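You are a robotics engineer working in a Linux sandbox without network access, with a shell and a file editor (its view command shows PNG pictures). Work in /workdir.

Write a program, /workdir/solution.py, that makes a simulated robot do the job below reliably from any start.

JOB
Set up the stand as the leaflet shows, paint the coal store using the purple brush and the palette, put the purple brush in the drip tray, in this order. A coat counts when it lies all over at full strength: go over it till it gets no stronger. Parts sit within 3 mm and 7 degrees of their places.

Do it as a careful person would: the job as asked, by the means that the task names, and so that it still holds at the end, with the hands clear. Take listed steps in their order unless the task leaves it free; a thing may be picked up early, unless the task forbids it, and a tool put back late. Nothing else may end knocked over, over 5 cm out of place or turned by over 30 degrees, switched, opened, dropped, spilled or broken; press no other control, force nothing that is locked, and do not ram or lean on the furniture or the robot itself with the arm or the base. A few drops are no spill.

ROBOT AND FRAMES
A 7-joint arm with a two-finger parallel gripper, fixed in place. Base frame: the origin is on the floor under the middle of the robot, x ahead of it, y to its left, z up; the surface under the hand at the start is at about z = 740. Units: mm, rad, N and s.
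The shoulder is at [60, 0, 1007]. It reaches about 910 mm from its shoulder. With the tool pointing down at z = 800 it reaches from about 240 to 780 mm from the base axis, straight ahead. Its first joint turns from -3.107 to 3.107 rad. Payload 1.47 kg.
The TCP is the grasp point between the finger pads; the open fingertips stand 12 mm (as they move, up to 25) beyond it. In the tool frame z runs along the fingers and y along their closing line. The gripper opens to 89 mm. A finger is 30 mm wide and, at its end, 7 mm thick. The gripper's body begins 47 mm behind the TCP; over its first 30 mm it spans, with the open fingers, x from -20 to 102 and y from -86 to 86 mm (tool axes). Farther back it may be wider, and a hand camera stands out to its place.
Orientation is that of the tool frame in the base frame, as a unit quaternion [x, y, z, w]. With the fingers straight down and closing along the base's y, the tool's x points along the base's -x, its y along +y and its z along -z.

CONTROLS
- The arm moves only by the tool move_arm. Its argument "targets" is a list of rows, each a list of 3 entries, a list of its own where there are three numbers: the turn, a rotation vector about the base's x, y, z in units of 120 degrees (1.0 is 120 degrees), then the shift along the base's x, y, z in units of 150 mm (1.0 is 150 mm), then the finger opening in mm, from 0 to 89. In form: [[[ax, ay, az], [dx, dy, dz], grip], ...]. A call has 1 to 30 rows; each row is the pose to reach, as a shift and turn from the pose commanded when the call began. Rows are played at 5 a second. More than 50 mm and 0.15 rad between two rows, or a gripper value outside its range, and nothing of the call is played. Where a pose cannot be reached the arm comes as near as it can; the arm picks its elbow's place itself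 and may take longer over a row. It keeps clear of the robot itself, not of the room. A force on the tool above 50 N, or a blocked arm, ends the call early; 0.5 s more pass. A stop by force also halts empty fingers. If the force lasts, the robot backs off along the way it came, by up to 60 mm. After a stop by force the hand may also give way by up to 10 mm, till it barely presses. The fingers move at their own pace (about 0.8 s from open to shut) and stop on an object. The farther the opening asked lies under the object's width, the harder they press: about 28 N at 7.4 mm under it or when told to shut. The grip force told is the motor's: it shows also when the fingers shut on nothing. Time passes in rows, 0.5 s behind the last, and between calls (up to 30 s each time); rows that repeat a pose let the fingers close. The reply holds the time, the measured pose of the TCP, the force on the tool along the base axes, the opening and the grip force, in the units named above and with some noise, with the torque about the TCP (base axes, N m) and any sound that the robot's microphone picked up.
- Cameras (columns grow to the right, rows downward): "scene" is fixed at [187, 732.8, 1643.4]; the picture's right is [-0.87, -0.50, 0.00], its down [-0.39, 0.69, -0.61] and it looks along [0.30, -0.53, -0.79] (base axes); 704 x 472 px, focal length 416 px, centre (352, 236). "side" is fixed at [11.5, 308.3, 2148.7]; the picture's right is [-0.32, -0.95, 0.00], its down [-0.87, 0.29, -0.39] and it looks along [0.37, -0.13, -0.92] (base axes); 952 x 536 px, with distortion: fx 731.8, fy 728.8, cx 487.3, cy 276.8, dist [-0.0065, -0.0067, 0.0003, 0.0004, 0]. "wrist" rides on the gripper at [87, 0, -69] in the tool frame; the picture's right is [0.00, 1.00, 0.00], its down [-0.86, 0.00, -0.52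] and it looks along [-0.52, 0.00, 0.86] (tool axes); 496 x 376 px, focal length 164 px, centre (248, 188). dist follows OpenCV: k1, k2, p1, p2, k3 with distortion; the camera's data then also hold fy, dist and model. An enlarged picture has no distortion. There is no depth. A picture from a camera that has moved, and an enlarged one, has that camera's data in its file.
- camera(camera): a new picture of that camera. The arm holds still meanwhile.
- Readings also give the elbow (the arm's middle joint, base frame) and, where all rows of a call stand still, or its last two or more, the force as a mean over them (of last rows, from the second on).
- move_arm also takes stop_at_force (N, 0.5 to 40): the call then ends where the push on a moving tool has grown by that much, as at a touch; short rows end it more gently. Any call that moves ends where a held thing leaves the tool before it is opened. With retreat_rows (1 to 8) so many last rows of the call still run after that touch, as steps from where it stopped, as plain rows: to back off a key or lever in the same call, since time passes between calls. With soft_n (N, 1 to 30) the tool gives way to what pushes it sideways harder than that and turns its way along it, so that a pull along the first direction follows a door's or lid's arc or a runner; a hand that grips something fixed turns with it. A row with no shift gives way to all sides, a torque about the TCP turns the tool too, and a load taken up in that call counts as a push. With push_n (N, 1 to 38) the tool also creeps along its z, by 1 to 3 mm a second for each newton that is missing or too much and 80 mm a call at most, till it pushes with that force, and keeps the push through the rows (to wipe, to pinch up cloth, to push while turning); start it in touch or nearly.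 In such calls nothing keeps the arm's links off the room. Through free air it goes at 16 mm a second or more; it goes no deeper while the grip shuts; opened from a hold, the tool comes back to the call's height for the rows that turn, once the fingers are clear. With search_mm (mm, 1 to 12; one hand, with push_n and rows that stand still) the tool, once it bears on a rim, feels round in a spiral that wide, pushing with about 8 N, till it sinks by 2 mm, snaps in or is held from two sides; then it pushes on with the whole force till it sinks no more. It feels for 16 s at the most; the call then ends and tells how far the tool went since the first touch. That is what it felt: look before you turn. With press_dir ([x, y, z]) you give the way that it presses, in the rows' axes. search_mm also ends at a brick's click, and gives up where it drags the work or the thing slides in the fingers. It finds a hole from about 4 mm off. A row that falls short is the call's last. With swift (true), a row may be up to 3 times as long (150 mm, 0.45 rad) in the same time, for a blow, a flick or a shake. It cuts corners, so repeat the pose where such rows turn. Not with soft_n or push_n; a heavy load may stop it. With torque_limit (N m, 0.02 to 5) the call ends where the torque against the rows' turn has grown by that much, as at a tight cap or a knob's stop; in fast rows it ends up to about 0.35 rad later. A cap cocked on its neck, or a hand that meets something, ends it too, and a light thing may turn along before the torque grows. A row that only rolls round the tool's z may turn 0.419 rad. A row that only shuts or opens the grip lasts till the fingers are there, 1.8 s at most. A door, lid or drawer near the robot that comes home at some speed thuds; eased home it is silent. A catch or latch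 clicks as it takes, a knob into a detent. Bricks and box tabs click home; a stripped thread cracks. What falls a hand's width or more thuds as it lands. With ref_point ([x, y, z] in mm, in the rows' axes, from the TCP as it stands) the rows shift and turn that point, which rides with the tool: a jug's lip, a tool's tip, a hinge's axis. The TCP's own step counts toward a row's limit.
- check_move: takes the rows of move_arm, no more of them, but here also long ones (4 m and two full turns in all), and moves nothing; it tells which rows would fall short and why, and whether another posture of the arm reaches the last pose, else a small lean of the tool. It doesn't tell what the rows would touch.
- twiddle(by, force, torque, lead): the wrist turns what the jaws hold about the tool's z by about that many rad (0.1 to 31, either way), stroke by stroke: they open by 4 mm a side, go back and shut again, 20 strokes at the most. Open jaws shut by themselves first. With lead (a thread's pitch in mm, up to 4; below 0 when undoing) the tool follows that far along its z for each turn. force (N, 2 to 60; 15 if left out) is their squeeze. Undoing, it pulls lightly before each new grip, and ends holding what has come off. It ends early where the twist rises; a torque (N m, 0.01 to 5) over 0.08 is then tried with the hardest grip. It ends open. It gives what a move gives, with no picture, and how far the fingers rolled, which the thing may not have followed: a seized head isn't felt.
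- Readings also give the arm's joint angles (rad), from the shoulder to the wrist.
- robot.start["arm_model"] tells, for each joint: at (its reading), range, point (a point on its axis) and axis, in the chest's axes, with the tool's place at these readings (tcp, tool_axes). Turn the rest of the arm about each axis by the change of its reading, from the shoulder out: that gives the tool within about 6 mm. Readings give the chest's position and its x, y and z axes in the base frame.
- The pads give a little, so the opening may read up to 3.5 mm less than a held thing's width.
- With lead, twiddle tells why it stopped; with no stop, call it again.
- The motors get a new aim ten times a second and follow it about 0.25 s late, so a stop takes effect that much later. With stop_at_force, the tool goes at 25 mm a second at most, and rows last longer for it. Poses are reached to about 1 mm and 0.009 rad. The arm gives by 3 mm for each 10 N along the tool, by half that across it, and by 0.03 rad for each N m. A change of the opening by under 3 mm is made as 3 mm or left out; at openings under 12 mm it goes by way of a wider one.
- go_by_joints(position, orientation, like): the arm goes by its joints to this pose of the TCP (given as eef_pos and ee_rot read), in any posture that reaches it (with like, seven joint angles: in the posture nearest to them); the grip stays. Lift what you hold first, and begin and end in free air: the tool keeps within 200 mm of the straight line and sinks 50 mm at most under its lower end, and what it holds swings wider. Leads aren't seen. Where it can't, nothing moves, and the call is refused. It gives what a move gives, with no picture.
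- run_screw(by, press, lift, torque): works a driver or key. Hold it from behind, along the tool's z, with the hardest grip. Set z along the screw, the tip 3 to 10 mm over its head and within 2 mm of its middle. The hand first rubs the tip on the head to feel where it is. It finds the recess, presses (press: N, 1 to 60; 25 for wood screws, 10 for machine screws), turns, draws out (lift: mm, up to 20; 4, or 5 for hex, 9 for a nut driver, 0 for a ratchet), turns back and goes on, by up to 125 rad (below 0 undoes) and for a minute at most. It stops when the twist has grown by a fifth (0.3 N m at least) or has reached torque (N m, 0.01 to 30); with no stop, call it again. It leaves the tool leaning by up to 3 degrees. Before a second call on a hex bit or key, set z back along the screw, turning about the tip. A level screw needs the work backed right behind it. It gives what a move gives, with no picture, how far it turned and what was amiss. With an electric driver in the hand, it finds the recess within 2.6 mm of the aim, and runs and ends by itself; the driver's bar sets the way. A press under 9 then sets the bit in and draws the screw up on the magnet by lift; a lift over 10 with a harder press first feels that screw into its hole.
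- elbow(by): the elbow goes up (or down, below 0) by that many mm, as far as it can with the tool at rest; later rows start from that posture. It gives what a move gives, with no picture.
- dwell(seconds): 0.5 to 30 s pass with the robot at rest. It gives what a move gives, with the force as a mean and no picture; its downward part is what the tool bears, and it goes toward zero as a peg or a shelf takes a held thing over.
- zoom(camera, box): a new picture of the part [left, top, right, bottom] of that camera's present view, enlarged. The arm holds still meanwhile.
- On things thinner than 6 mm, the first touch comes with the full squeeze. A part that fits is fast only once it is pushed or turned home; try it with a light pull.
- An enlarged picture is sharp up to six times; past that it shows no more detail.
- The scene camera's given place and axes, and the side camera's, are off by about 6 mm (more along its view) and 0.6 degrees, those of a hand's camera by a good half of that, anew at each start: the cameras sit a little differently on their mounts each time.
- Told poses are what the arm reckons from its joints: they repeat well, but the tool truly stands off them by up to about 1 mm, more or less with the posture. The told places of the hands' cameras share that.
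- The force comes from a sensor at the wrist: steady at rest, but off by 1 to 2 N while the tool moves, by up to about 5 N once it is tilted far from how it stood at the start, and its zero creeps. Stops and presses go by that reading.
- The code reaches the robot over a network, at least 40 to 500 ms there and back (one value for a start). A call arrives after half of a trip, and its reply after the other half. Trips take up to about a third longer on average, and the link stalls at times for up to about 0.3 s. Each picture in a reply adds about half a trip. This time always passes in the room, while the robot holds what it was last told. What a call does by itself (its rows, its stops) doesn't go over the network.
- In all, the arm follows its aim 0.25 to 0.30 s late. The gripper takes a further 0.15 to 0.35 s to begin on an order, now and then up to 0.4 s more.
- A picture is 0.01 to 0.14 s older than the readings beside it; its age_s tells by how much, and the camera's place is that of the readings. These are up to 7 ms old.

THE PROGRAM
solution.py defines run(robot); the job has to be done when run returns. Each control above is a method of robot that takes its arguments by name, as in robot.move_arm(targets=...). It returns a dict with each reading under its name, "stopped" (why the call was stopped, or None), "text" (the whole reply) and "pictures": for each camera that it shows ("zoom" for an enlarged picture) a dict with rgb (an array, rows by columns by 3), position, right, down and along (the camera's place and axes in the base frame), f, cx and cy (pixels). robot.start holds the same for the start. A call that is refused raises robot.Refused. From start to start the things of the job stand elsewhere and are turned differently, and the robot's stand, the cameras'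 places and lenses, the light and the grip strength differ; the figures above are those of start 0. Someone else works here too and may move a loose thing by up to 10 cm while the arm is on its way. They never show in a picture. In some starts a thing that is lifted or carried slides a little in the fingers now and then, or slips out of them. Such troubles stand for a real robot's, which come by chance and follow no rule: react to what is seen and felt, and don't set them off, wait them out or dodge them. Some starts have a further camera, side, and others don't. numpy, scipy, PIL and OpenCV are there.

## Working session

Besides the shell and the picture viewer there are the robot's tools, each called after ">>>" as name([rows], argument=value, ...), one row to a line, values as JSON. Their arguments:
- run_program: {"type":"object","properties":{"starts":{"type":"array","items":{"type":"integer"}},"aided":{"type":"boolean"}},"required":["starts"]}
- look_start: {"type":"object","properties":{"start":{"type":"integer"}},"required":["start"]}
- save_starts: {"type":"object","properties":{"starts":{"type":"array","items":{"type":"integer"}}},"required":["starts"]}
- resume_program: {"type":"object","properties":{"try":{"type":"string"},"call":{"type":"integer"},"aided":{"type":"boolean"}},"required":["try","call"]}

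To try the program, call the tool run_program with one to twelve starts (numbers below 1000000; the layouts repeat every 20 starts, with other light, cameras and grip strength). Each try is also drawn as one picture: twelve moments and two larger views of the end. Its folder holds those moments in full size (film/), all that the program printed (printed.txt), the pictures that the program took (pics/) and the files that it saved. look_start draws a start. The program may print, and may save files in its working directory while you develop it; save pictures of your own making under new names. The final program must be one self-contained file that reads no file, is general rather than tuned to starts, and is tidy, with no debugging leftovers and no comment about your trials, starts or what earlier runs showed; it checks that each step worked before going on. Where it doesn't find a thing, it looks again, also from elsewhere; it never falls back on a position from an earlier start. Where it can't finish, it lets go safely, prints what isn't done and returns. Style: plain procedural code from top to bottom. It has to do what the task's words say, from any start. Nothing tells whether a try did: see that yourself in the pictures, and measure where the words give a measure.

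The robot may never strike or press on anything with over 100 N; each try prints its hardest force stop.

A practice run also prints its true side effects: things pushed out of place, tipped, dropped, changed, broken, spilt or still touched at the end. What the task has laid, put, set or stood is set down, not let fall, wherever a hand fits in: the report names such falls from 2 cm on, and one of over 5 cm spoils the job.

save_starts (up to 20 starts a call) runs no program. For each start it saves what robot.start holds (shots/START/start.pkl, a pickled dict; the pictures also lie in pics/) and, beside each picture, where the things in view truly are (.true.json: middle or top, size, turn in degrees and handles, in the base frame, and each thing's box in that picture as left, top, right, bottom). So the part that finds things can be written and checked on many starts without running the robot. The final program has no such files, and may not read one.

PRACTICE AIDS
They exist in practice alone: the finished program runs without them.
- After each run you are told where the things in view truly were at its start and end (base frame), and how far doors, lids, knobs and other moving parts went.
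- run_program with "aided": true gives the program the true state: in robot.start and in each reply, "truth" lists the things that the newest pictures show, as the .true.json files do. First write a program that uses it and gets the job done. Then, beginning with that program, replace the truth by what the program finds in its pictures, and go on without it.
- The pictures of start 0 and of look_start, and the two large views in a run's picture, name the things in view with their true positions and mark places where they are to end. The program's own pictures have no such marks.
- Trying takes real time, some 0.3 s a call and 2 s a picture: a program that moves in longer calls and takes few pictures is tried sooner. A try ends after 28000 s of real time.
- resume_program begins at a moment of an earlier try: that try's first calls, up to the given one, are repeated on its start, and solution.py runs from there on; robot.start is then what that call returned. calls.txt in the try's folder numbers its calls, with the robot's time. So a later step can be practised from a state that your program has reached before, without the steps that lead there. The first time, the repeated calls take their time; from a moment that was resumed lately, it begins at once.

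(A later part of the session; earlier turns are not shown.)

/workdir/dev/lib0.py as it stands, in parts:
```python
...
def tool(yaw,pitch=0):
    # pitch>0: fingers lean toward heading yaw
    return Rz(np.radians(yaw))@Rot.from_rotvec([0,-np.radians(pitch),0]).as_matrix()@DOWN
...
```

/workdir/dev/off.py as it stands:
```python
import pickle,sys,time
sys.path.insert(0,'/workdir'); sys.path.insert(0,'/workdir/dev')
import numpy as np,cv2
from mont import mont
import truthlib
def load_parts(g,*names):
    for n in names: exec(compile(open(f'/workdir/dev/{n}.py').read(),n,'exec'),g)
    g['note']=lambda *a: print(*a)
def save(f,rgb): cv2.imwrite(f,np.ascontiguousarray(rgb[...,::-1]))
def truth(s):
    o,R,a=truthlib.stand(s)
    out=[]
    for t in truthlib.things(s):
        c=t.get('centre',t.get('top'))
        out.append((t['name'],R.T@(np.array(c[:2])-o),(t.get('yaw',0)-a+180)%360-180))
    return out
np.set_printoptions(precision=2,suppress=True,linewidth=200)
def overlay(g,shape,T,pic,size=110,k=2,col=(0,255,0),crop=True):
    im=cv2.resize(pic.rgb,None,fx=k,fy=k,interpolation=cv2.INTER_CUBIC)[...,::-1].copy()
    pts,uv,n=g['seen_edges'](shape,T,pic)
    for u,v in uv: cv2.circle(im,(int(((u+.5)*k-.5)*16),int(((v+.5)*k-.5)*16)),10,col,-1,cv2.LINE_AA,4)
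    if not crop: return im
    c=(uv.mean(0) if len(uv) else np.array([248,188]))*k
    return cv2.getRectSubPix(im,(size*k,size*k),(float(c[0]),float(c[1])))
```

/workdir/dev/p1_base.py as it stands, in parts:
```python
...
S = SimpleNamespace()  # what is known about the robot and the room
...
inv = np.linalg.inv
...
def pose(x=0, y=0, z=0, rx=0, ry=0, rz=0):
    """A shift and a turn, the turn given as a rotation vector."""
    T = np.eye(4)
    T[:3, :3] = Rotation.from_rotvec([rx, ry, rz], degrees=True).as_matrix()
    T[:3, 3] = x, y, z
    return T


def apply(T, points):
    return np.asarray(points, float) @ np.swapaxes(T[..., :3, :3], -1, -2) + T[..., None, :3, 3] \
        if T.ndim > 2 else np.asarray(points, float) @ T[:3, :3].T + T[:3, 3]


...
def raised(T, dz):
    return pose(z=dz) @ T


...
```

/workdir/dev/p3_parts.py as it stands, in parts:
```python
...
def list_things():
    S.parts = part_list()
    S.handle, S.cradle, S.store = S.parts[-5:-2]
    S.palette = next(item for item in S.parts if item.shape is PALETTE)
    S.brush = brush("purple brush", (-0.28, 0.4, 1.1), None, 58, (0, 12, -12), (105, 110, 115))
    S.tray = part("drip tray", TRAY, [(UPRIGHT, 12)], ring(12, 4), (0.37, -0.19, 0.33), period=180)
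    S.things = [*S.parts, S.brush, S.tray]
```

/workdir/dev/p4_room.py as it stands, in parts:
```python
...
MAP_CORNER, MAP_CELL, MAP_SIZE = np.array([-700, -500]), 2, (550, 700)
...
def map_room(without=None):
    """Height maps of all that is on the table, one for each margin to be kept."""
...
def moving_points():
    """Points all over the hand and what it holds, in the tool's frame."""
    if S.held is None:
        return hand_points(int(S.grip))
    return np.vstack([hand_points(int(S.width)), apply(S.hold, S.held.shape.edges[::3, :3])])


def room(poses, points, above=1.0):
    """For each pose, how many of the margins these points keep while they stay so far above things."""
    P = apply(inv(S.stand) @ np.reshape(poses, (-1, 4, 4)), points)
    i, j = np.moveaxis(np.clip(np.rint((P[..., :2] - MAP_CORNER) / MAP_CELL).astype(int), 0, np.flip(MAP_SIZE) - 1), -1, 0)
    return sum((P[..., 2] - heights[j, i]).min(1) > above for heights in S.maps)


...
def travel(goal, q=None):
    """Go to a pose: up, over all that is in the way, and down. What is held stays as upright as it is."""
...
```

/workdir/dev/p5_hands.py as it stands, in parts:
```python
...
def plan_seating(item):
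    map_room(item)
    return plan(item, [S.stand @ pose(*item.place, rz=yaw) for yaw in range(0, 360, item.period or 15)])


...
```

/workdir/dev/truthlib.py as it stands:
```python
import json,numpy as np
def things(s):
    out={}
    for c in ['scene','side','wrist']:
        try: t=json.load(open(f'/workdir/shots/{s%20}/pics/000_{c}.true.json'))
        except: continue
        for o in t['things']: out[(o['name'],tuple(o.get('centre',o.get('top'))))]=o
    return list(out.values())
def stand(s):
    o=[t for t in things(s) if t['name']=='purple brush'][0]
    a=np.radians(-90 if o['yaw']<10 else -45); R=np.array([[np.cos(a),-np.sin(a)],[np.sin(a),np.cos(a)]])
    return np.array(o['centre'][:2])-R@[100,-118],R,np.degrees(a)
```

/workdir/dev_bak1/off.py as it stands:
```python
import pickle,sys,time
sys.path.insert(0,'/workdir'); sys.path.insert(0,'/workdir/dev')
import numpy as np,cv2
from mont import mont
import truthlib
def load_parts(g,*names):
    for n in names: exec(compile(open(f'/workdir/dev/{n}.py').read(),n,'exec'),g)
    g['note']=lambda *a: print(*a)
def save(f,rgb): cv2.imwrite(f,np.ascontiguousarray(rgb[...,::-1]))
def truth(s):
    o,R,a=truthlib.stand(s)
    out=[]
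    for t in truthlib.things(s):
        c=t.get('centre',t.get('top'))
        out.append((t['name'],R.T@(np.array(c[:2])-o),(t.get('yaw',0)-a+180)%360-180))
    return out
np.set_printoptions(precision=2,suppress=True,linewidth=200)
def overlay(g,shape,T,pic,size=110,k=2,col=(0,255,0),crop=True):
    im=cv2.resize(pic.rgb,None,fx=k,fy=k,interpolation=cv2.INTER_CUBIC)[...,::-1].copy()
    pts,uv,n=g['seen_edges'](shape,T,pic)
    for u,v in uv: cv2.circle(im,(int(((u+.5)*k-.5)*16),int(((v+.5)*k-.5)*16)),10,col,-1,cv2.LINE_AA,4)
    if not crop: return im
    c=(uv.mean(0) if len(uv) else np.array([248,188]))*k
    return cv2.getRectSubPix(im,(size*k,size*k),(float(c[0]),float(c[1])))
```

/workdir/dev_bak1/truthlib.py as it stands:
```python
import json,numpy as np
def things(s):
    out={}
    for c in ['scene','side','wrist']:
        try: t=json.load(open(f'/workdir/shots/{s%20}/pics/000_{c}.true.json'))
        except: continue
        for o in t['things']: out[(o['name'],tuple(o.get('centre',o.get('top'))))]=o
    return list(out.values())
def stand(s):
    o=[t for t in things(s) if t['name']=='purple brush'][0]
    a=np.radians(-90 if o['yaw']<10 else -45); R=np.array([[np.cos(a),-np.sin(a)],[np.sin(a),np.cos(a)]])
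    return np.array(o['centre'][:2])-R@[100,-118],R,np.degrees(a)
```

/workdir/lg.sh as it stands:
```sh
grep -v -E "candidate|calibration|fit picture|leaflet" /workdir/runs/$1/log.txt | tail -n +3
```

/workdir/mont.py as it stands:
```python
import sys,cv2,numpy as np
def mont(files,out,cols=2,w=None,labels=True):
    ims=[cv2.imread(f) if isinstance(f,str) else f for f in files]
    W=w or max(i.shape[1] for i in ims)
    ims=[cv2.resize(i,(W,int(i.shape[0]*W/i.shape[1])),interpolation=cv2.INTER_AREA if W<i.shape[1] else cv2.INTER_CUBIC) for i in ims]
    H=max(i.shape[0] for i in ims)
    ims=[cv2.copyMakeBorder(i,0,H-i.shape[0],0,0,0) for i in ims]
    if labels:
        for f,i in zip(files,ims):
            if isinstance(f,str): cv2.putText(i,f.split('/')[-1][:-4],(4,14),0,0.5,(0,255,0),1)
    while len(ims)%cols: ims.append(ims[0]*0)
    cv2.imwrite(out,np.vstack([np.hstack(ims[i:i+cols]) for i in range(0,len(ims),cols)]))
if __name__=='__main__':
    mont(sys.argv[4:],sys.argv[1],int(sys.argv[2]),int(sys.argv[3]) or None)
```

```bash
cd /workdir; sh lg.sh 017_start0 | grep -v TRUTH | awk '/CHECKPOINT.*coal/{p=1} p' | cut -c1-220; echo ======; sh lg.sh 017_start15 | grep -v -E "TRUTH|travel|confirm|pressed|free" | cut -c1-200
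```

```text
[440.1] CHECKPOINT 255 coal store
[443.1] travel 10 rows, height 114.22 joints [-0.62  0.83  0.94  1.57 -0.72  1.12 -1.09] planned [ 0.07  0.59 -0.    1.61 -0.    0.95 -1.5 ]
[443.1] confirm coal store 0.68 [-0.36  0.15  0.66] [ 0.    0.   -0.11]
[443.1] tape? [-2.26  0.61 -0.02]
[443.1] plan coal store 1.02 tilt 0.0 at [ 0.  0. 45.] width 60 place [  0. -44.  63.] 0.0
[448.3] travel 13 rows, height 98.5 joints [-0.57  0.7   0.65  1.56 -0.46  1.05  0.19] planned [-0.07  0.59 -0.    1.58 -0.    0.97 -0.08]
[448.3] confirm coal store 0.63 [-0.   -0.08 -0.17] [0.   0.   0.08]
[449.8] confirm coal store 0.61 [-0.03 -0.05 -0.15] [ 0.    0.   -0.08]
[454.9] gripped 59.2 27.1 [0.2, 0.5, -0.2]
[461.3] travel 22 rows, height 164.8 joints [ 0.02  0.41  0.55  1.81 -0.25  0.99  2.22] planned [0.5  0.36 0.   1.81 0.   0.97 2.06]
[461.3] hold 0.54 [0.7  0.73 0.6  0.56 0.49 0.48 0.63] [-3.46 -0.13  5.4 ] [ 0.08  0.92 -0.15] 59.2
[461.3] base here 0.98 [ 0.15  0.19 -0.26] [-0.    0.    0.05]
[464.0]   free [0.2, 0.3, -2.0] None
[466.5]   pressed 7.5 [0.1, -0.2, 1.8] [0.14, -0.05, -0.32] None
[469.1]   pressed 0.0 [0.2, -0.2, 1.9] [0.15, -0.2, 1.63] None
[469.1] seating [0. 0. 0.] [ 0.09  0.12 -1.87] [-0.12 -0.27 -0.38]
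[473.3] seated 0.59 [0.61 0.1  0.2 ] [-0.11  0.98  0.29] or 0.59 [-0.09 -0.26  0.02] [-0.52  1.71  0.18]
[474.6] CHECKPOINT 276 red brush
[474.6] plan red brush 3.44 tilt 66.0 at [-19.9   0.   74. ] width 9.5 place [130.   8.   5.] 90.0
[480.2] travel 10 rows, height 180.24 joints [0.03 0.3  0.68 2.26 0.08 0.23 2.1 ] planned [0.7  0.24 0.03 2.23 0.61 0.3  1.71]
[480.2] confirm red brush 0.8 [-0.25  1.48  1.72] [0.04 0.25 0.  ]
[483.6] confirm red brush 0.76 [-0.55  0.07 -0.09] [0.01 0.15 0.  ]
[487.1] gripped 9.9 28.3 [-2.8, 0.8, -0.3]
[495.9] travel 32 rows, height 230.6 joints [-0.06  0.15  0.32  2.44 -3.01  0.59  3.01] planned [ 0.31  0.5  -0.01  2.59  0.1  -1.1  -0.01]
[495.9] hold 0.18 [0.29 0.27 0.28 0.19 0.22 0.26 0.28] [-2.88 -2.9   1.2 ] [ 0.48 -1.85  2.12] 9.9
[495.9] TROUBLE the red brush is not seen in the fingers
[506.2] travel 35 rows, height 295.97 joints [0.12 0.42 0.58 2.27 0.11 0.1  2.03] planned [0.67 0.36 0.09 2.21 0.82 0.2  1.5 ]
[534.8] plan red brush 3.44 tilt 66.0 at [-19.9   0.   74. ] width 9.5 place [130.   8.   5.] 90.0
[542.9] travel 16 rows, height 135.24 joints [0.51 0.24 0.23 2.24 0.48 0.27 1.8 ] planned [0.7  0.24 0.03 2.22 0.61 0.3  1.71]
[542.9] confirm red brush 0.78 [-0.26  1.54  1.71] [-0.11  0.25  0.  ]
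[546.4] confirm red brush 0.74 [-0.49 -0.04 -0.1 ] [-0.07  0.25 -0.  ]
[550.0] gripped 9.6 27.9 [-4.0, 0.0, -0.3]
[558.8] travel 32 rows, height 228.9 joints [ 0.22  0.15  0.05  2.44 -3.02  0.61  3.06] planned [ 0.31  0.51 -0.01  2.59  0.11 -1.11 -0.  ]
[558.8] hold 0.19 [0.27 0.25 0.32 0.27 0.25 0.32 0.31] [-24.22   0.29   8.13] [ 0.55 -1.42 -1.23] 9.6
[558.8] TROUBLE the red brush is not seen in the fingers
[569.6] travel 36 rows, height 309.69 joints [0.26 0.4  0.47 2.25 0.32 0.11 1.88] planned [0.66 0.37 0.09 2.2  0.79 0.21 1.52]
[598.8] plan red brush 3.44 tilt 66.0 at [-19.9   0.   74. ] width 9.5 place [130.   8.   5.] 90.0
[606.7] travel 16 rows, height 135.24 joints [0.39 0.25 0.34 2.24 0.41 0.26 1.86] planned [0.7  0.24 0.03 2.22 0.61 0.3  1.71]
[606.7] confirm red brush 0.78 [-0.26  1.05  2.04] [ 0.5   0.26 -0.  ]
[610.2] confirm red brush 0.76 [-0.5  -0.02 -0.05] [-0.01  0.2  -0.  ]
[613.8] gripped 9.9 28.1 [-2.7, 0.0, -0.2]
[622.2] travel 32 rows, height 230.0 joints [ 0.16  0.15  0.11  2.44 -3.04  0.6   3.06] planned [ 0.3   0.5  -0.01  2.59  0.09 -1.1  -0.01]
[622.2] hold 0.14 [0.29 0.3  0.29 0.28 0.25 0.24 0.27] [-4.81 -3.2   2.88] [0.44 0.54 2.27] 9.6
[622.2] TROUBLE the red brush is not seen in the fingers
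[632.5] travel 37 rows, height 310.36 joints [0.27 0.39 0.46 2.27 0.32 0.1  1.89] planned [0.66 0.36 0.1  2.21 0.81 0.19 1.51]
[662.6] plan red brush 3.44 tilt 66.0 at [-19.9   0.   74. ] width 9.5 place [130.   8.   5.] 90.0
[670.5] travel 16 rows, height 135.24 joints [0.45 0.25 0.28 2.24 0.47 0.26 1.81] planned [0.7  0.24 0.03 2.22 0.61 0.3  1.71]
[670.5] confirm red brush 0.78 [-0.24  0.63  2.8 ] [0.03 0.26 0.  ]
[674.0] confirm red brush 0.73 [-0.46 -0.01 -0.16] [-0.    0.17 -0.  ]
[677.4] gripped 9.9 28.2 [-3.1, 0.2, -0.6]
[685.9] travel 32 rows, height 229.7 joints [ 0.19  0.15  0.08  2.43 -3.04  0.6   3.06] planned [ 0.31  0.5  -0.01  2.59  0.1  -1.11 -0.01]
[685.9] hold 0.16 [0.29 0.3  0.28 0.22 0.29 0.28 0.32] [-23.84  -3.5   17.47] [0.1  4.48 2.39] 9.9
[685.9] TROUBLE the red brush is not seen in the fingers
[696.8] travel 37 rows, height 310.24 joints [0.24 0.4  0.48 2.26 0.26 0.1  1.92] planned [0.67 0.36 0.09 2.21 0.8  0.2  1.51]
[727.0] plan red brush 3.44 tilt 66.0 at [-19.9   0.   74. ] width 9.5 place [130.   8.   5.] 90.0
[735.8] travel 16 rows, height 135.24 joints [0.43 0.25 0.3  2.24 0.46 0.26 1.81] planned [0.7  0.24 0.03 2.22 0.61 0.3  1.7 ]
[735.8] confirm red brush 0.77 [-0.27  0.44  1.62] [-0.15  0.26  0.  ]
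[739.3] confirm red brush 0.76 [-0.44  0.08 -0.06] [-0.09  0.13 -0.  ]
[742.9] gripped 9.6 27.7 [-3.7, -0.1, -0.2]
[751.5] travel 32 rows, height 229.9 joints [ 0.19  0.15  0.08  2.44 -3.04  0.59  3.07] planned [ 0.31  0.5  -0.01  2.59  0.1  -1.11 -0.01]
[751.5] hold 0.18 [0.27 0.26 0.28 0.25 0.26 0.31 0.32] [-22.91  -3.4   16.27] [0.35 1.41 1.89] 9.6
[751.5] TROUBLE the red brush is not seen in the fingers
[762.4] travel 37 rows, height 310.66 joints [0.25 0.4  0.47 2.25 0.3  0.12 1.89] planned [0.67 0.36 0.09 2.21 0.79 0.2  1.52]
[768.5] GAVE UP the red brush is not seen in the fingers
======
[59.3] CHECKPOINT 54 brown pot
[59.3] plan brown pot 2.94 tilt -30.0 at [ 0.    0.   44.89] width 34 place [-90.  50.   8.] -60.0
[104.0] gripped 33.9 22.0 [0.4, -0.2, -0.3]
[108.5] hold 0.8 [0.79 0.8  0.29 0.31 0.44 0.32 0.3 ] [ 0.04 -0.08 -0.1 ] [-0.04 -0.06  0.09] 33.9
[108.5] stand here 0.0 [0. 0. 0.]
[117.5] seating [0. 0. 0.] [-0.5   0.07 -0.26] [-0.02  0.03 -0.21]
[121.4] seated 0.72 [-0.02  0.11 -0.14] [-0.17 -0.05 -0.  ] or 0.72 [-0.03  0.07 -0.14] [-0.2  -0.06  0.  ]
[123.2] CHECKPOINT 71 red pot
[123.2] plan red pot 1.71 tilt 0.0 at [ 0.  0. 42.] width 34 place [-30.  50.   8.] -60.0
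[138.2] gripped 33.9 21.8 [0.1, -0.1, 0.2]
[143.1] hold 0.81 [0.81 0.8  0.27 0.28 0.26 0.27 0.31] [ 0.01 -0.19 -0.14] [-0.21 -0.11  0.  ] 33.9
[143.1] stand here 0.0 [-0.  0.  0.]
[152.1] seating [0. 0. 0.] [-0.04  0.68  0.22] [ 0.1   0.11 -0.11]
[155.8] seated 0.75 [0.06 0.84 0.11] [-0.06  0.07  0.  ] or 0.78 [0.16 1.32 0.32] [ 0.19 -0.02 -0.  ]
[157.5] CHECKPOINT 88 cream pot
[157.5] plan cream pot 3.74 tilt 15.0 at [ 0.    0.   43.59] width 34 place [30. 50.  8.] -30.0
[171.7] gripped 33.1 21.9 [-0.2, 0.0, 0.0]
[178.3] hold 0.76 [0.76 0.76 0.29 0.34 0.28 0.29 0.31] [ 0.12 -0.15  0.01] [-0.09 -0.04 -0.11] 33.1
[178.3] stand here 0.97 [-0.37  0.66  0.6 ]
[187.3] seating [0. 0. 0.] [ 0.33  0.48 -0.11] [ 0.17 -0.13 -0.17]
[191.0] seated 0.83 [0.62 0.36 0.01] [-0.02 -0.02 -0.  ] or 0.83 [0.81 0.52 0.13] [ 0.08 -0.15 -0.  ]
[192.7] CHECKPOINT 106 grey pot
[192.7] plan grey pot 2.03 tilt 15.0 at [ 0.    0.   43.59] width 34 place [90. 50.  8.] -60.0
[207.4] gripped 33.1 21.9 [-0.3, 0.0, -0.1]
[212.8] hold 0.77 [0.78 0.44 0.3  0.33 0.3  0.26 0.37] [-0.14 -0.18 -0.14] [-0.16 -0.07 -0.19] 33.1
[212.8] stand here 0.0 [ 0. -0.  0.]
[221.9] seating [0. 0. 0.] [-0.74  0.59  0.31] [ 0.1  -0.15 -0.09]
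[225.6] seated 0.77 [-0.28  0.33  0.14] [ 0.07 -0.03  0.  ] or 0.77 [-0.27  0.46  0.23] [ 0.14 -0.03  0.  ]
[227.4] CHECKPOINT 123 sponge
[227.4] plan sponge 1.95 tilt 0.0 at [ 0.    0.   34.55] width 32 place [-134.   50.   14.] -0.0
[235.7] TROUBLE the sponge is not where it was
[271.4] plan sponge 1.97 tilt 0.0 at [ 0.    0.   34.55] width 32 place [-134.   50.   14.] -0.0
[291.2] gripped 26.1 5.3 [0.2, 0.1, 1.0]
[298.6] hold 0.97 [1.   0.97 0.35 0.39 0.41 0.41 0.39] [-0.16  0.01 -0.07] [-0.02 -0.05  0.05] 26.1
[298.6] stand here 0.93 [0.58 0.38 0.27]
[307.4] seating [0. 0. 0.] [-0.46  0.95 -0.23] [-0.01 -0.04 -0.01]
[311.4] seated 0.91 [-0.31  0.72  0.08] [-0.11 -0.01  0.04] or 0.92 [-0.33  0.82  0.09] [ 0.11  0.05 -0.05]
[313.1] CHECKPOINT 185 thimble cup
[313.1] plan thimble cup 1.31 tilt 0.0 at [ 0.    0.   34.72] width 29 place [-126.  -10.   14.] 15.0
[327.8] gripped 29.2 21.3 [0.4, -0.1, 0.6]
[334.9] hold 0.5 [0.72 0.74 0.26 0.31 0.27 0.34 0.35] [-0.3  -0.38  0.22] [0.28 1.68 0.  ] 29.2
[334.9] stand here 0.9 [0.38 0.56 0.27]
[338.4] seating [0. 0. 0.] [ 0.17 -0.   13.09] [-0.01 -0.3   0.06]
[340.7] hold 0.8 [0.79 0.78 0.28 0.18 0.26 0.26 0.39] [ 0.03 -0.04 -0.03] [ 0.02 -0.01  0.  ] 29.2
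[340.7] stand here 0.9 [0.1  0.45 0.35]
[344.2] seating [0. 0. 0.] [-0.3   0.25 13.23] [0.42 0.11 0.04]
[346.4] hold 0.75 [0.74 0.77 0.34 0.23 0.22 0.23 0.21] [ 0.05  0.   -0.06] [ 0.01 -0.01 -0.  ] 29.2
[346.4] stand here 0.92 [0.05 0.43 0.43]
[349.9] seating [1.6 0.  0. ] [ 1.43  0.43 15.22] [-0.09  0.21  0.07]
[352.1] hold 0.75 [0.77 0.77 0.26 0.22 0.21 0.26 0.39] [0.01 0.03 0.01] [-0.   -0.01 -0.  ] 29.2
[352.1] stand here 0.93 [0.24 0.47 0.24]
[361.2] seating [0.8  1.39 0.  ] [-0.19  2.31  7.3 ] [0.17 0.   0.05]
[363.4] hold 0.8 [0.8  0.78 0.27 0.27 0.21 0.28 0.27] [-0.04  0.01  0.03] [-0. -0.  0.] 29.2
[363.4] stand here 0.0 [ 0. -0.  0.]
[372.4] seating [-0.8   1.39  0.  ] [-1.14  1.68  7.52] [0.08 0.07 0.01]
[374.6] hold 0.72 [0.72 0.74 0.28 0.29 0.28 0.29 0.37] [ 0.04 -0.    0.  ] [0.   0.03 0.  ] 29.2
[374.6] stand here 0.0 [ 0. -0.  0.]
[383.4] seating [-1.6  0.   0. ] [-0.53 -0.37  3.13] [-0.35 -0.16  0.01]
[385.6] hold 0.71 [0.74 0.72 0.3  0.3  0.17 0.24 0.29] [0.09 0.03 0.05] [-0.01  0.11  0.  ] 29.2
[385.6] stand here 0.0 [ 0. -0.  0.]
[394.6] seating [-0.8  -1.39  0.  ] [-0.08 -0.66 -0.65] [ 0.65 -0.16  0.12]
[398.2] seated 0.79 [0.04 0.26 0.15] [-0.48  0.2  -0.  ] or 0.85 [0.14 0.76 0.78] [-0.25  0.35  0.  ]
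[399.9] CHECKPOINT 233 thimble cup
[399.9] plan thimble cup 6.37 tilt 30.0 at [ 0.   -0.   39.16] width 29 place [-126.  -56.   14.] 75.0
[399.9] plan thimble cup 4.64 tilt 30.0 at [10.39  6.   39.16] width 29 place [-300. -140.    0.] 80.0
[416.5] gripped 29.2 24.6 [-0.1, -0.1, 0.3]
[421.4] hold 0.74 [0.84 0.81 0.69 0.55 0.45 0.34 0.54] [ 0.55 -0.32  0.04] [0.06 0.08 0.15] 29.2
[421.4] stand here 0.0 [-0.  0.  0.]
[430.2] seating [0. 0. 0.] [ 0.4   0.17 -0.76] [ 0.23 -0.14  0.09]
[433.9] seated 0.94 [ 0.04 -0.27  0.58] [-0.06  0.63  0.  ] or 0.98 [-0.31 -0.62  1.  ] [-0.9   1.65  0.  ]
[435.6] CHECKPOINT 250 palette
[435.6] plan palette 3.06 tilt 0.0 at [ 0.    0.   31.67] width 42 place [ 62. -32.  16.] 180.0
[448.6] gripped 42.1 19.9 [0.1, 0.0, 0.3]
[452.7] hold 0.8 [0.94 0.94 0.5  0.24 0.22 0.24 0.21] [ 0.44 -0.31 -0.81] [ 0.09 -0.72  0.5 ] 42.1
[452.7] stand here 0.94 [-0.03 -0.53  0.14]
[461.7] seating [0. 0. 0.] [0.44 0.26 0.47] [ 0.07 -0.22  0.31]
[465.5] seated 0.95 [0.04 0.24 0.21] [-0.04  0.12  0.35] or 0.95 [0.02 0.17 0.29] [-0.1   0.2   0.36]
[467.3] CHECKPOINT 267 beaker
[467.3] plan beaker 1.25 tilt 0.0 at [-0.  0. 38.] width 44 place [-62. -32.  12.] -90.0
[481.8] gripped 44.1 27.8 [0.1, 0.1, -0.1]
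[486.9] hold 0.77 [0.78 0.55 0.32 0.31 0.26 0.29 0.28] [ 0.04 -0.16 -0.12] [-0.01 -0.16  0.  ] 44.1
[486.9] stand here 0.0 [0. 0. 0.]
[496.2] seating [0. 0. 0.] [-0.28 -0.29 -0.09] [-0.18 -0.16 -0.11]
[499.9] seated 0.95 [-0.29 -0.24 -0.05] [ 0.09 -0.11  0.  ] or 0.95 [-0.32 -0.23 -0.03] [ 0.09 -0.09  0.  ]
[501.6] CHECKPOINT 284 handle
[501.6] plan handle 3.16 tilt 15.0 at [ 0.    0.   46.59] width 34 place [  0. -44.   5.] 90.0
[515.1] gripped 33.5 21.8 [-0.4, -0.1, 2.0]
[520.1] hold 0.13 [0.21 0.15 0.12 0.16 0.18 0.21 0.18] [-0.01 -0.1  -0.17] [-0.04  0.02 -0.01] 33.1
[520.1] TROUBLE the handle is not seen in the fingers
[563.7] TROUBLE the handle was not found
[601.2] TROUBLE the handle was not found
[636.9] TROUBLE the handle was not found
[671.5] TROUBLE the handle was not found
[677.2] GAVE UP the handle was not found
```

View /workdir/runs/017_start15/film.png

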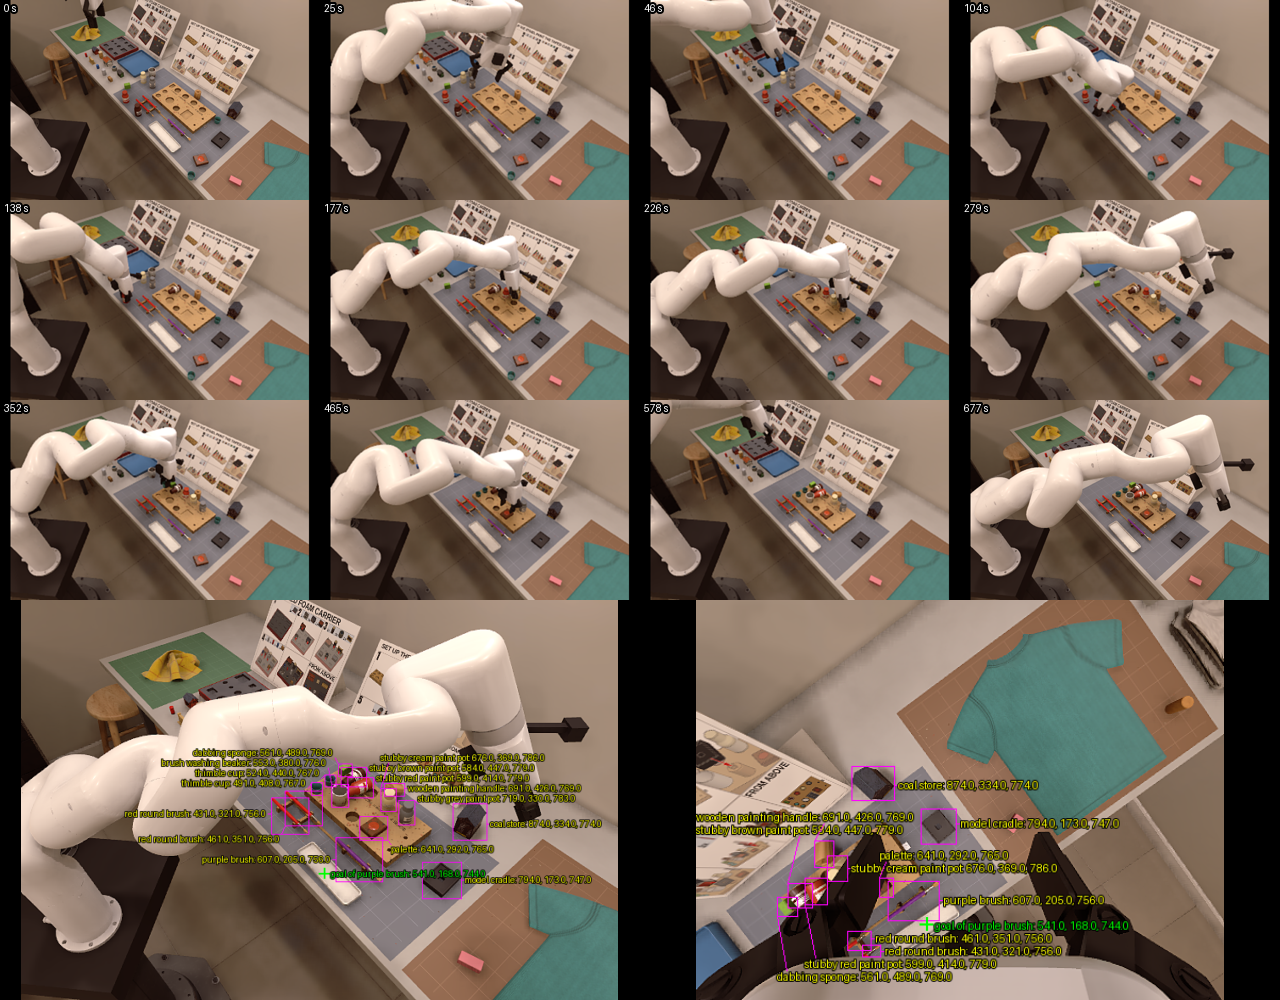

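```bash
cd /workdir && sh lg.sh 017_start15 | awk '/CHECKPOINT 123/{exit} {print}' | cut -c1-200; ls runs/017_start15/film; ls runs/017_start15/*.jpg | head -30; sed -n 54,90p runs/017_start15/calls.txt | cut -c1-150
```

```text
[59.3] CHECKPOINT 54 brown pot
[59.3] plan brown pot 2.94 tilt -30.0 at [ 0.    0.   44.89] width 34 place [-90.  50.   8.] -60.0
[96.5] travel 15 rows, height 118.15 joints [0.46 0.39 0.11 1.85 0.24 1.35 0.47] planned [0.56 0.4  0.01 1.84 0.27 1.37 0.44]
[96.5] confirm brown pot 0.76 [ 0.25  0.34 -0.84] [0. 0. 0.]
[98.5] confirm brown pot 0.75 [0.01 0.11 0.25] [ 0.  0. -0.]
[104.0] gripped 33.9 22.0 [0.4, -0.2, -0.3]
[108.5] travel 16 rows, height 104.8 joints [0.54 0.96 0.04 1.03 0.54 1.19 1.39] planned [0.54 0.96 0.04 1.03 0.54 1.19 1.39]
[108.5] hold 0.8 [0.79 0.8  0.29 0.31 0.44 0.32 0.3 ] [ 0.04 -0.08 -0.1 ] [-0.04 -0.06  0.09] 33.9
[108.5] stand here 0.0 [0. 0. 0.]
[111.9]   free [-0.5, 0.0, -1.4] None
[114.8]   pressed 15.7 [-0.7, -0.2, -0.5] [-0.6, -0.11, -1.18] None
[117.5]   pressed -0.2 [-1.3, 0.3, 2.0] [-1.3, -0.1, 2.2] None
[117.5] seating [0. 0. 0.] [-0.5   0.07 -0.26] [-0.02  0.03 -0.21]
[121.4] seated 0.72 [-0.02  0.11 -0.14] [-0.17 -0.05 -0.  ] or 0.72 [-0.03  0.07 -0.14] [-0.2  -0.06  0.  ]
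[123.2]       TRUTH stubby brown paint pot [-88.57  50.17  42.71] yaw 123.96 tilt 0 foot [748.0, 818.0]
[123.2] CHECKPOINT 71 red pot
[123.2] plan red pot 1.71 tilt 0.0 at [ 0.  0. 42.] width 34 place [-30.  50.   8.] -60.0
[130.6] travel 20 rows, height 95.1 joints [ 0.71  0.11  0.25  2.26 -0.04  0.77  0.2 ] planned [0.95 0.11 0.   2.26 0.   0.77 0.17]
[130.6] confirm red pot 0.88 [ 0.26  0.42 -0.16] [0. 0. 0.]
[132.5] confirm red pot 0.8 [ 0.14 -0.13 -0.46] [ 0.  0. -0.]
[138.2] gripped 33.9 21.8 [0.1, -0.1, 0.2]
[143.1] travel 18 rows, height 101.7 joints [ 0.63  1.04  0.    0.82 -0.    1.27  0.89] planned [ 0.63  1.06 -0.    0.79 -0.    1.29  0.89]
[143.1] hold 0.81 [0.81 0.8  0.27 0.28 0.26 0.27 0.31] [ 0.01 -0.19 -0.14] [-0.21 -0.11  0.  ] 33.9
[143.1] stand here 0.0 [-0.  0.  0.]
[146.5]   free [0.2, -0.2, -0.6] None
[149.3]   pressed 16.3 [0.0, -0.2, 1.1] [0.12, -0.08, -0.35] None
[152.1]   pressed 0.0 [0.1, 0.0, 2.7] [0.03, -0.12, 2.5] None
[152.1] seating [0. 0. 0.] [-0.04  0.68  0.22] [ 0.1   0.11 -0.11]
[155.8] seated 0.75 [0.06 0.84 0.11] [-0.06  0.07  0.  ] or 0.78 [0.16 1.32 0.32] [ 0.19 -0.02 -0.  ]
[157.5]       TRUTH stubby red paint pot [-28.47  49.42  42.71] yaw -56.04 tilt 0 foot [748.0, 818.0]
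[157.5] CHECKPOINT 88 cream pot
[157.5] plan cream pot 3.74 tilt 15.0 at [ 0.    0.   43.59] width 34 place [30. 50.  8.] -30.0
[163.5] travel 13 rows, height 109.1 joints [ 1.01  0.52  0.06  1.72 -0.33  0.75  1.02] planned [ 1.07  0.52 -0.02  1.72 -0.27  0.73  0.98]
[163.5] confirm cream pot 0.87 [ 0.36  0.33 -0.01] [0. 0. 0.]
[165.4] confirm cream pot 0.84 [-0.1   0.03 -0.05] [ 0.  0. -0.]
[171.7] gripped 33.1 21.9 [-0.2, 0.0, 0.0]
[178.3] travel 21 rows, height 149.2 joints [ 0.66  0.89 -0.09  1.14 -0.16  0.95  0.96] planned [ 0.61  0.89 -0.02  1.13 -0.23  0.96  0.98]
[178.3] hold 0.76 [0.76 0.76 0.29 0.34 0.28 0.29 0.31] [ 0.12 -0.15  0.01] [-0.09 -0.04 -0.11] 33.1
[178.3] stand here 0.97 [-0.37  0.66  0.6 ]
[181.8]   free [-0.2, -0.3, -0.6] None
[184.6]   pressed 15.1 [-0.2, -0.3, 0.1] [-0.13, -0.05, -0.24] None
[187.3]   pressed 0.0 [0.1, -0.3, 2.6] [-0.51, -0.47, 2.46] None
[187.3] seating [0. 0. 0.] [ 0.33  0.48 -0.11] [ 0.17 -0.13 -0.17]
[191.0] seated 0.83 [0.62 0.36 0.01] [-0.02 -0.02 -0.  ] or 0.83 [0.81 0.52 0.13] [ 0.08 -0.15 -0.  ]
[192.7]       TRUTH stubby cream paint pot [31.64 50.08 42.71] yaw -49.04 tilt 0 foot [748.0, 818.0]
[192.7] CHECKPOINT 106 grey pot
[192.7] plan grey pot 2.03 tilt 15.0 at [ 0.    0.   43.59] width 34 place [90. 50.  8.] -60.0
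[199.3] travel 16 rows, height 96.1 joints [ 0.7   0.5   0.23  1.8  -0.24  0.62  0.28] planned [ 0.91  0.48 -0.    1.81 -0.05  0.59  0.16]
[199.3] confirm grey pot 0.77 [-0.12  0.43  0.1 ] [0. 0. 0.]
[201.2] confirm grey pot 0.76 [0.08 0.03 0.15] [ 0.  0. -0.]
[207.4] gripped 33.1 21.9 [-0.3, 0.0, -0.1]
[212.8] travel 20 rows, height 104.3 joints [ 0.56  0.96 -0.09  1.02 -0.13  0.98  0.84] planned [ 0.52  0.96 -0.02  1.01 -0.2   0.99  0.87]
[212.8] hold 0.77 [0.78 0.44 0.3  0.33 0.3  0.26 0.37] [-0.14 -0.18 -0.14] [-0.16 -0.07 -0.19] 33.1
[212.8] stand here 0.0 [ 0. -0.  0.]
[216.3]   free [-0.1, 0.0, -0.6] None
[219.1]   pressed 16.2 [-0.2, -0.1, 2.6] [-0.13, -0.02, 0.15] None
[221.9]   pressed -0.1 [-0.5, -0.3, 2.7] [-0.07, -0.06, 2.56] None
[221.9] seating [0. 0. 0.] [-0.74  0.59  0.31] [ 0.1  -0.15 -0.09]
[225.6] seated 0.77 [-0.28  0.33  0.14] [ 0.07 -0.03  0.  ] or 0.77 [-0.27  0.46  0.23] [ 0.14 -0.03  0.  ]
[227.4]       TRUTH stubby grey paint pot [91.04 50.04 42.71] yaw 175.96 tilt 0 foot [748.0, 818.0]
00_0s.png
01_25s.png
02_46s.png
03_104s.png
04_138s.png
05_177s.png
06_226s.png
07_279s.png
08_352s.png
09_465s.png
10_578s.png
11_677s.png
runs/017_start15/fit001_brown_pot.jpg
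runs/017_start15/fit002_brown_pot.jpg
runs/017_start15/fit003_brown_pot.jpg
runs/017_start15/fit004_stand.jpg
runs/017_start15/fit005_brown_pot.jpg
runs/017_start15/fit006_red_pot.jpg
runs/017_start15/fit007_red_pot.jpg
runs/017_start15/fit008_red_pot.jpg
runs/017_start15/fit009_stand.jpg
runs/017_start15/fit010_red_pot.jpg
runs/017_start15/fit011_cream_pot.jpg
runs/017_start15/fit012_cream_pot.jpg
runs/017_start15/fit013_cream_pot.jpg
runs/017_start15/fit014_stand.jpg
runs/017_start15/fit015_cream_pot.jpg
runs/017_start15/fit016_grey_pot.jpg
runs/017_start15/fit017_grey_pot.jpg
runs/017_start15/fit018_grey_pot.jpg
runs/017_start15/fit019_stand.jpg
runs/017_start15/fit020_grey_pot.jpg
runs/017_start15/fit021_sponge.jpg
runs/017_start15/fit022_sponge.jpg
runs/017_start15/fit023_sponge.jpg
runs/017_start15/fit024_sponge.jpg
runs/017_start15/fit025_stand.jpg
runs/017_start15/fit026_sponge.jpg
runs/017_start15/fit027_thimble_cup.jpg
runs/017_start15/fit028_thimble_cup.jpg
runs/017_start15/fit029_thimble_cup.jpg
runs/017_start15/fit030_stand.jpg
54 60.5 s zoom
55 92.5 s move_arm
56 96.5 s move_arm
57 96.7 s zoom
58 98.5 s move_arm
59 98.7 s zoom
60 102.3 s move_arm
61 104.0 s move_arm
62 108.5 s move_arm
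63 108.7 s zoom
64 109.5 s zoom
65 111.9 s move_arm
66 114.8 s move_arm
67 117.5 s move_arm
68 119.5 s move_arm
69 121.4 s move_arm
70 121.6 s zoom
71 123.2 s dwell
72 125.6 s move_arm
73 130.6 s move_arm
74 130.8 s zoom
75 132.5 s move_arm
76 132.7 s zoom
77 136.2 s move_arm
78 138.2 s move_arm
79 143.1 s move_arm
80 143.3 s zoom
81 144.1 s zoom
82 146.5 s move_arm
83 149.3 s move_arm
84 152.1 s move_arm
85 153.8 s move_arm
86 155.8 s move_arm
87 156.0 s zoom
88 157.5 s dwell
89 159.9 s move_arm
90 163.5 s move_arm
```

```bash
cd /workdir/runs/017_start15 && ls fit0[2-6]*.jpg | tr '\n' ' '; python3 ../../mont.py ../../tmp_m.png 3 520 fit014_stand.jpg fit019_stand.jpg fit020_grey_pot.jpg fit025_stand.jpg fit026_sponge.jpg fit030_stand.jpg film/06_226s.png film/08_352s.png film/11_677s.png; cd ../..; python3 - <<'EOF'
import pickle,glob
import numpy as np
from types import SimpleNamespace
last=None
for f in sorted(glob.glob('runs/017_start15/fit*.pkl')):
    d=pickle.load(open(f,'rb'))
    t=[(x['name'].split()[1],x['centre'],x['tilt']) for x in d['truth'] if 'pot' in x['name'] and x['tilt']>1]
    if t!=last: print(f[-10:],d['name'],t); last=t
EOF
```

```text
fit020_grey_pot.jpg fit021_sponge.jpg fit022_sponge.jpg fit023_sponge.jpg fit024_sponge.jpg fit025_stand.jpg fit026_sponge.jpg fit027_thimble_cup.jpg fit028_thimble_cup.jpg fit029_thimble_cup.jpg fit030_stand.jpg fit031_thimble_cup.jpg fit032_stand.jpg fit033_thimble_cup.jpg fit034_stand.jpg fit035_thimble_cup.jpg fit036_stand.jpg fit037_thimble_cup.jpg fit038_stand.jpg fit039_thimble_cup.jpg fit040_stand.jpg fit041_thimble_cup.jpg fit042_stand.jpg fit043_thimble_cup.jpg fit044_thimble_cup.jpg fit045_thimble_cup.jpg fit046_thimble_cup.jpg fit047_stand.jpg fit048_thimble_cup.jpg fit049_palette.jpg fit050_palette.jpg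 fit051_palette.jpg fit052_stand.jpg fit053_palette.jpg fit054_beaker.jpg fit055_beaker.jpg fit056_beaker.jpg fit057_stand.jpg fit058_beaker.jpg fit059_handle.jpg fit060_handle.jpg fit061_handle.jpg fit001.pkl brown pot []
fit006.pkl red pot [('brown', [574.0, 442.0, 779.0], 89)]
fit016.pkl grey pot [('brown', [574.0, 442.0, 779.0], 89), ('cream', [673.0, 369.0, 787.0], 11)]
fit021.pkl sponge [('brown', [574.0, 442.0, 779.0], 89), ('cream', [673.0, 369.0, 787.0], 11), ('grey', [716.0, 327.0, 786.0], 8)]
fit031.pkl thimble cup [('brown', [579.0, 445.0, 779.0], 83), ('cream', [673.0, 369.0, 787.0], 11), ('grey', [716.0, 327.0, 786.0], 8)]
fit033.pkl thimble cup [('brown', [580.0, 446.0, 779.0], 86), ('cream', [673.0, 369.0, 787.0], 11), ('grey', [716.0, 327.0, 786.0], 8)]
fit035.pkl thimble cup [('brown', [582.0, 447.0, 779.0], 90), ('cream', [673.0, 369.0, 787.0], 11), ('grey', [716.0, 327.0, 786.0], 8)]
fit037.pkl thimble cup [('brown', [583.0, 448.0, 779.0], 90), ('cream', [673.0, 369.0, 787.0], 11), ('grey', [716.0, 327.0, 786.0], 8)]
fit043.pkl thimble cup [('brown', [584.0, 447.0, 779.0], 90), ('cream', [673.0, 369.0, 787.0], 11), ('grey', [716.0, 327.0, 786.0], 8)]
fit046.pkl thimble cup [('brown', [584.0, 447.0, 779.0], 90), ('cream', [673.0, 369.0, 787.0], 11)]
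fit059.pkl handle [('brown', [584.0, 447.0, 779.0], 90)]
fit061.pkl handle [('brown', [584.0, 447.0, 779.0], 90), ('red', [599.0, 414.0, 779.0], 90), ('cream', [676.0, 369.0, 786.0], 8)]
```

View /workdir/tmp_m.png

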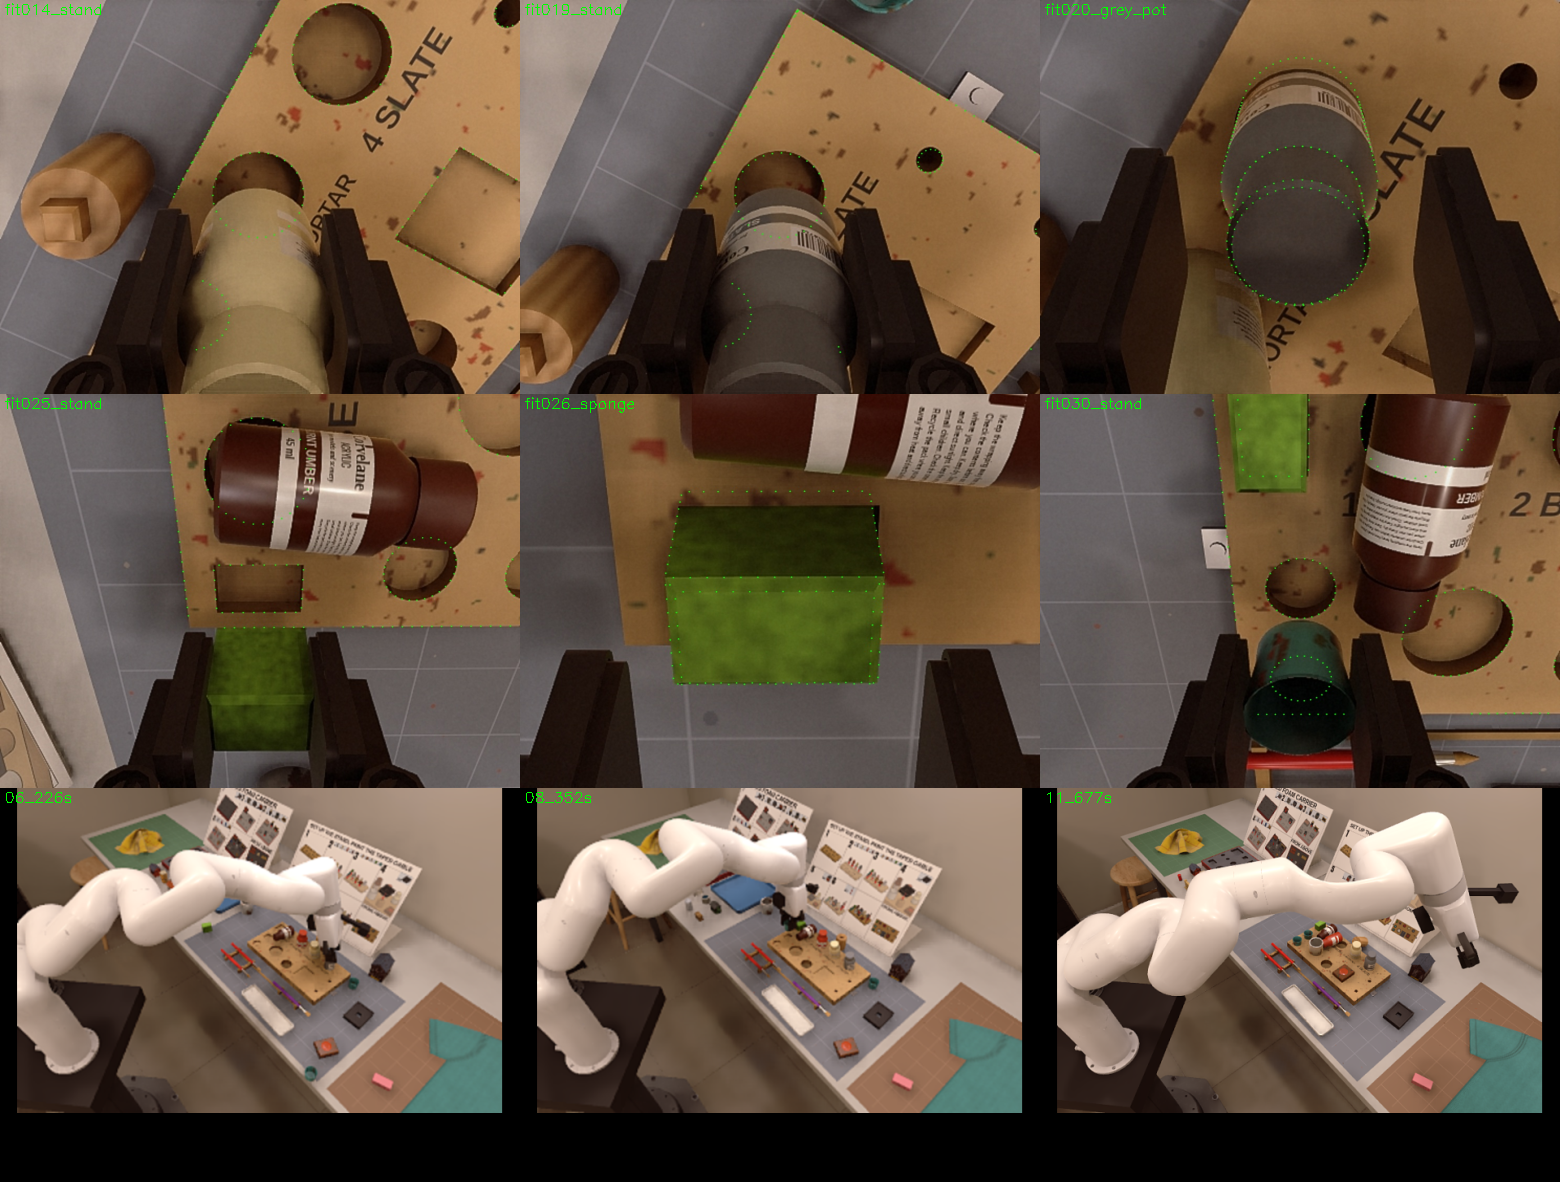

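```bash
cd /workdir/dev && cat > t_state.py <<'EOF'
from off import *
import glob
load_parts(globals(),'p1_base','p2_stand','p3_parts','p4_room','p5_hands',*[f[13:-3] for f in glob.glob('/workdir/dev/p6_*.py')])
def load(run,n):
    vars(S).update(pickle.load(open(f'/workdir/runs/{run}/state{n}.pkl','rb')))
    old,held=S.things,S.held
    list_things()
    for item, was in zip(S.things, old):
        item.T, item.done = was.T, was.done
        if was is held: S.held=item
EOF
python3 - <<'EOF'
from t_state import *
import t_state
load('017_start15',71)
print((inv(S.stand)@S.tool), (inv(S.stand)@S.parts[0].T)[:3,3])
it=S.parts[1]; way=plan_seating(it); S.grip=48
map_room()
for m in S.maps: print(m[(np.int32((np.array([50,-90])-MAP_CORNER[::-1])/2))[0],int((-90+700)/2)],end=' ')
pts=moving_points(); P=apply(inv(S.stand)@S.tool,pts); print(P[:,2].min(), room(S.tool,pts,15))
def play(rows,**k):
    for t,s in rows[:6]:
        T=pose(*S.tool[:3,3]+s)@pose(0,0,0,*t)@pose(*-S.tool[:3,3])@S.tool
        print((inv(S.stand)@T)[:3,3],room(T,pts,15),room(T,pts,1))
t_state.play=play
try: travel(raised(it.T@way.grip,53))
except Trouble as e: print(e)
EOF
```

```text
[[  0.83  -0.26  -0.49 -90.12]
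 [ -0.22  -0.97   0.12  49.6 ]
 [ -0.51   0.01  -0.86  94.91]
 [  0.     0.     0.     1.  ]] [-89.92  50.08   7.86]
plan red pot 1.712888349876062 tilt 0.0 at [ 0.  0. 42.] width 34 place [-30.  50.   8.] -59.999999999999986
77.86383 77.868195 77.88083 77.89804 77.89804 67.09803922504057 [2]
[-92.12  22.82  99.91] [0] [0]
[-94.11  -3.97 104.91] [3] [3]
[-96.1  -30.76 109.91] [5] [5]
[-96.1  -30.76 109.91] [5] [5]
[-106.68  -41.09  109.91] [5] [5]
[-116.92  -51.61  109.91] [5] [5]
[-217.59 -200.59   95.29] [3] [5]
[-217.59 -200.59   95.29] [3] [5]
travel 22 rows, height 110.20000000000005 joints [0.53 0.98 0.04 1.03 0.54 1.19 1.38] planned [0.95 0.15 0.   2.28 0.   0.72 0.17]
the hand did not get there
```

```bash
cd /workdir/runs && ls 017_start0/*brush*.jpg | head -4; python3 ../mont.py ../tmp_m.png 3 520 017_start15/fit059_handle.jpg 017_start15/fit060_handle.jpg 017_start15/fit061_handle.jpg $(ls 017_start0/*brush*.jpg | head -3); cd ..; sh lg.sh 017_start15 | awk '/CHECKPOINT 284/{p=1} p' | head -14| cut -c1-200
```

```text
017_start0/fit060_red_brush.jpg
017_start0/fit061_red_brush.jpg
017_start0/fit062_red_brush.jpg
017_start0/fit063_red_brush.jpg
[501.6] CHECKPOINT 284 handle
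[501.6] plan handle 3.16 tilt 15.0 at [ 0.    0.   46.59] width 34 place [  0. -44.   5.] 90.0
[507.3] travel 11 rows, height 109.0 joints [ 0.46  1.08  0.29  0.83 -0.24  1.   -0.09] planned [ 0.58  1.07  0.    0.83  0.05  0.99 -0.2 ]
[507.3] confirm handle 0.79 [-0.67  1.06  0.39] [0.   0.   1.41]
[509.3] confirm handle 0.75 [ 0.18 -0.02  0.01] [0.   0.   0.03]
[515.1] gripped 33.5 21.8 [-0.4, -0.1, 2.0]
[520.1] travel 19 rows, height 137.5 joints [-0.02  0.7   0.64  1.6  -0.18  0.89 -1.24] planned [ 0.46  0.6   0.02  1.59  0.32  0.92 -1.54]
[520.1] hold 0.13 [0.21 0.15 0.12 0.16 0.18 0.21 0.18] [-0.01 -0.1  -0.17] [-0.04  0.02 -0.01] 33.1
[520.1] TROUBLE the handle is not seen in the fingers
[526.0] travel 19 rows, height 142.5 joints [ 0.45  1.11  0.29  0.85 -0.23  0.94 -0.13] planned [ 0.58  1.09  0.01  0.85  0.07  0.94 -0.24]
[563.7] TROUBLE the handle was not found
[601.2] TROUBLE the handle was not found
[636.9] TROUBLE the handle was not found
[671.5] TROUBLE the handle was not found
```

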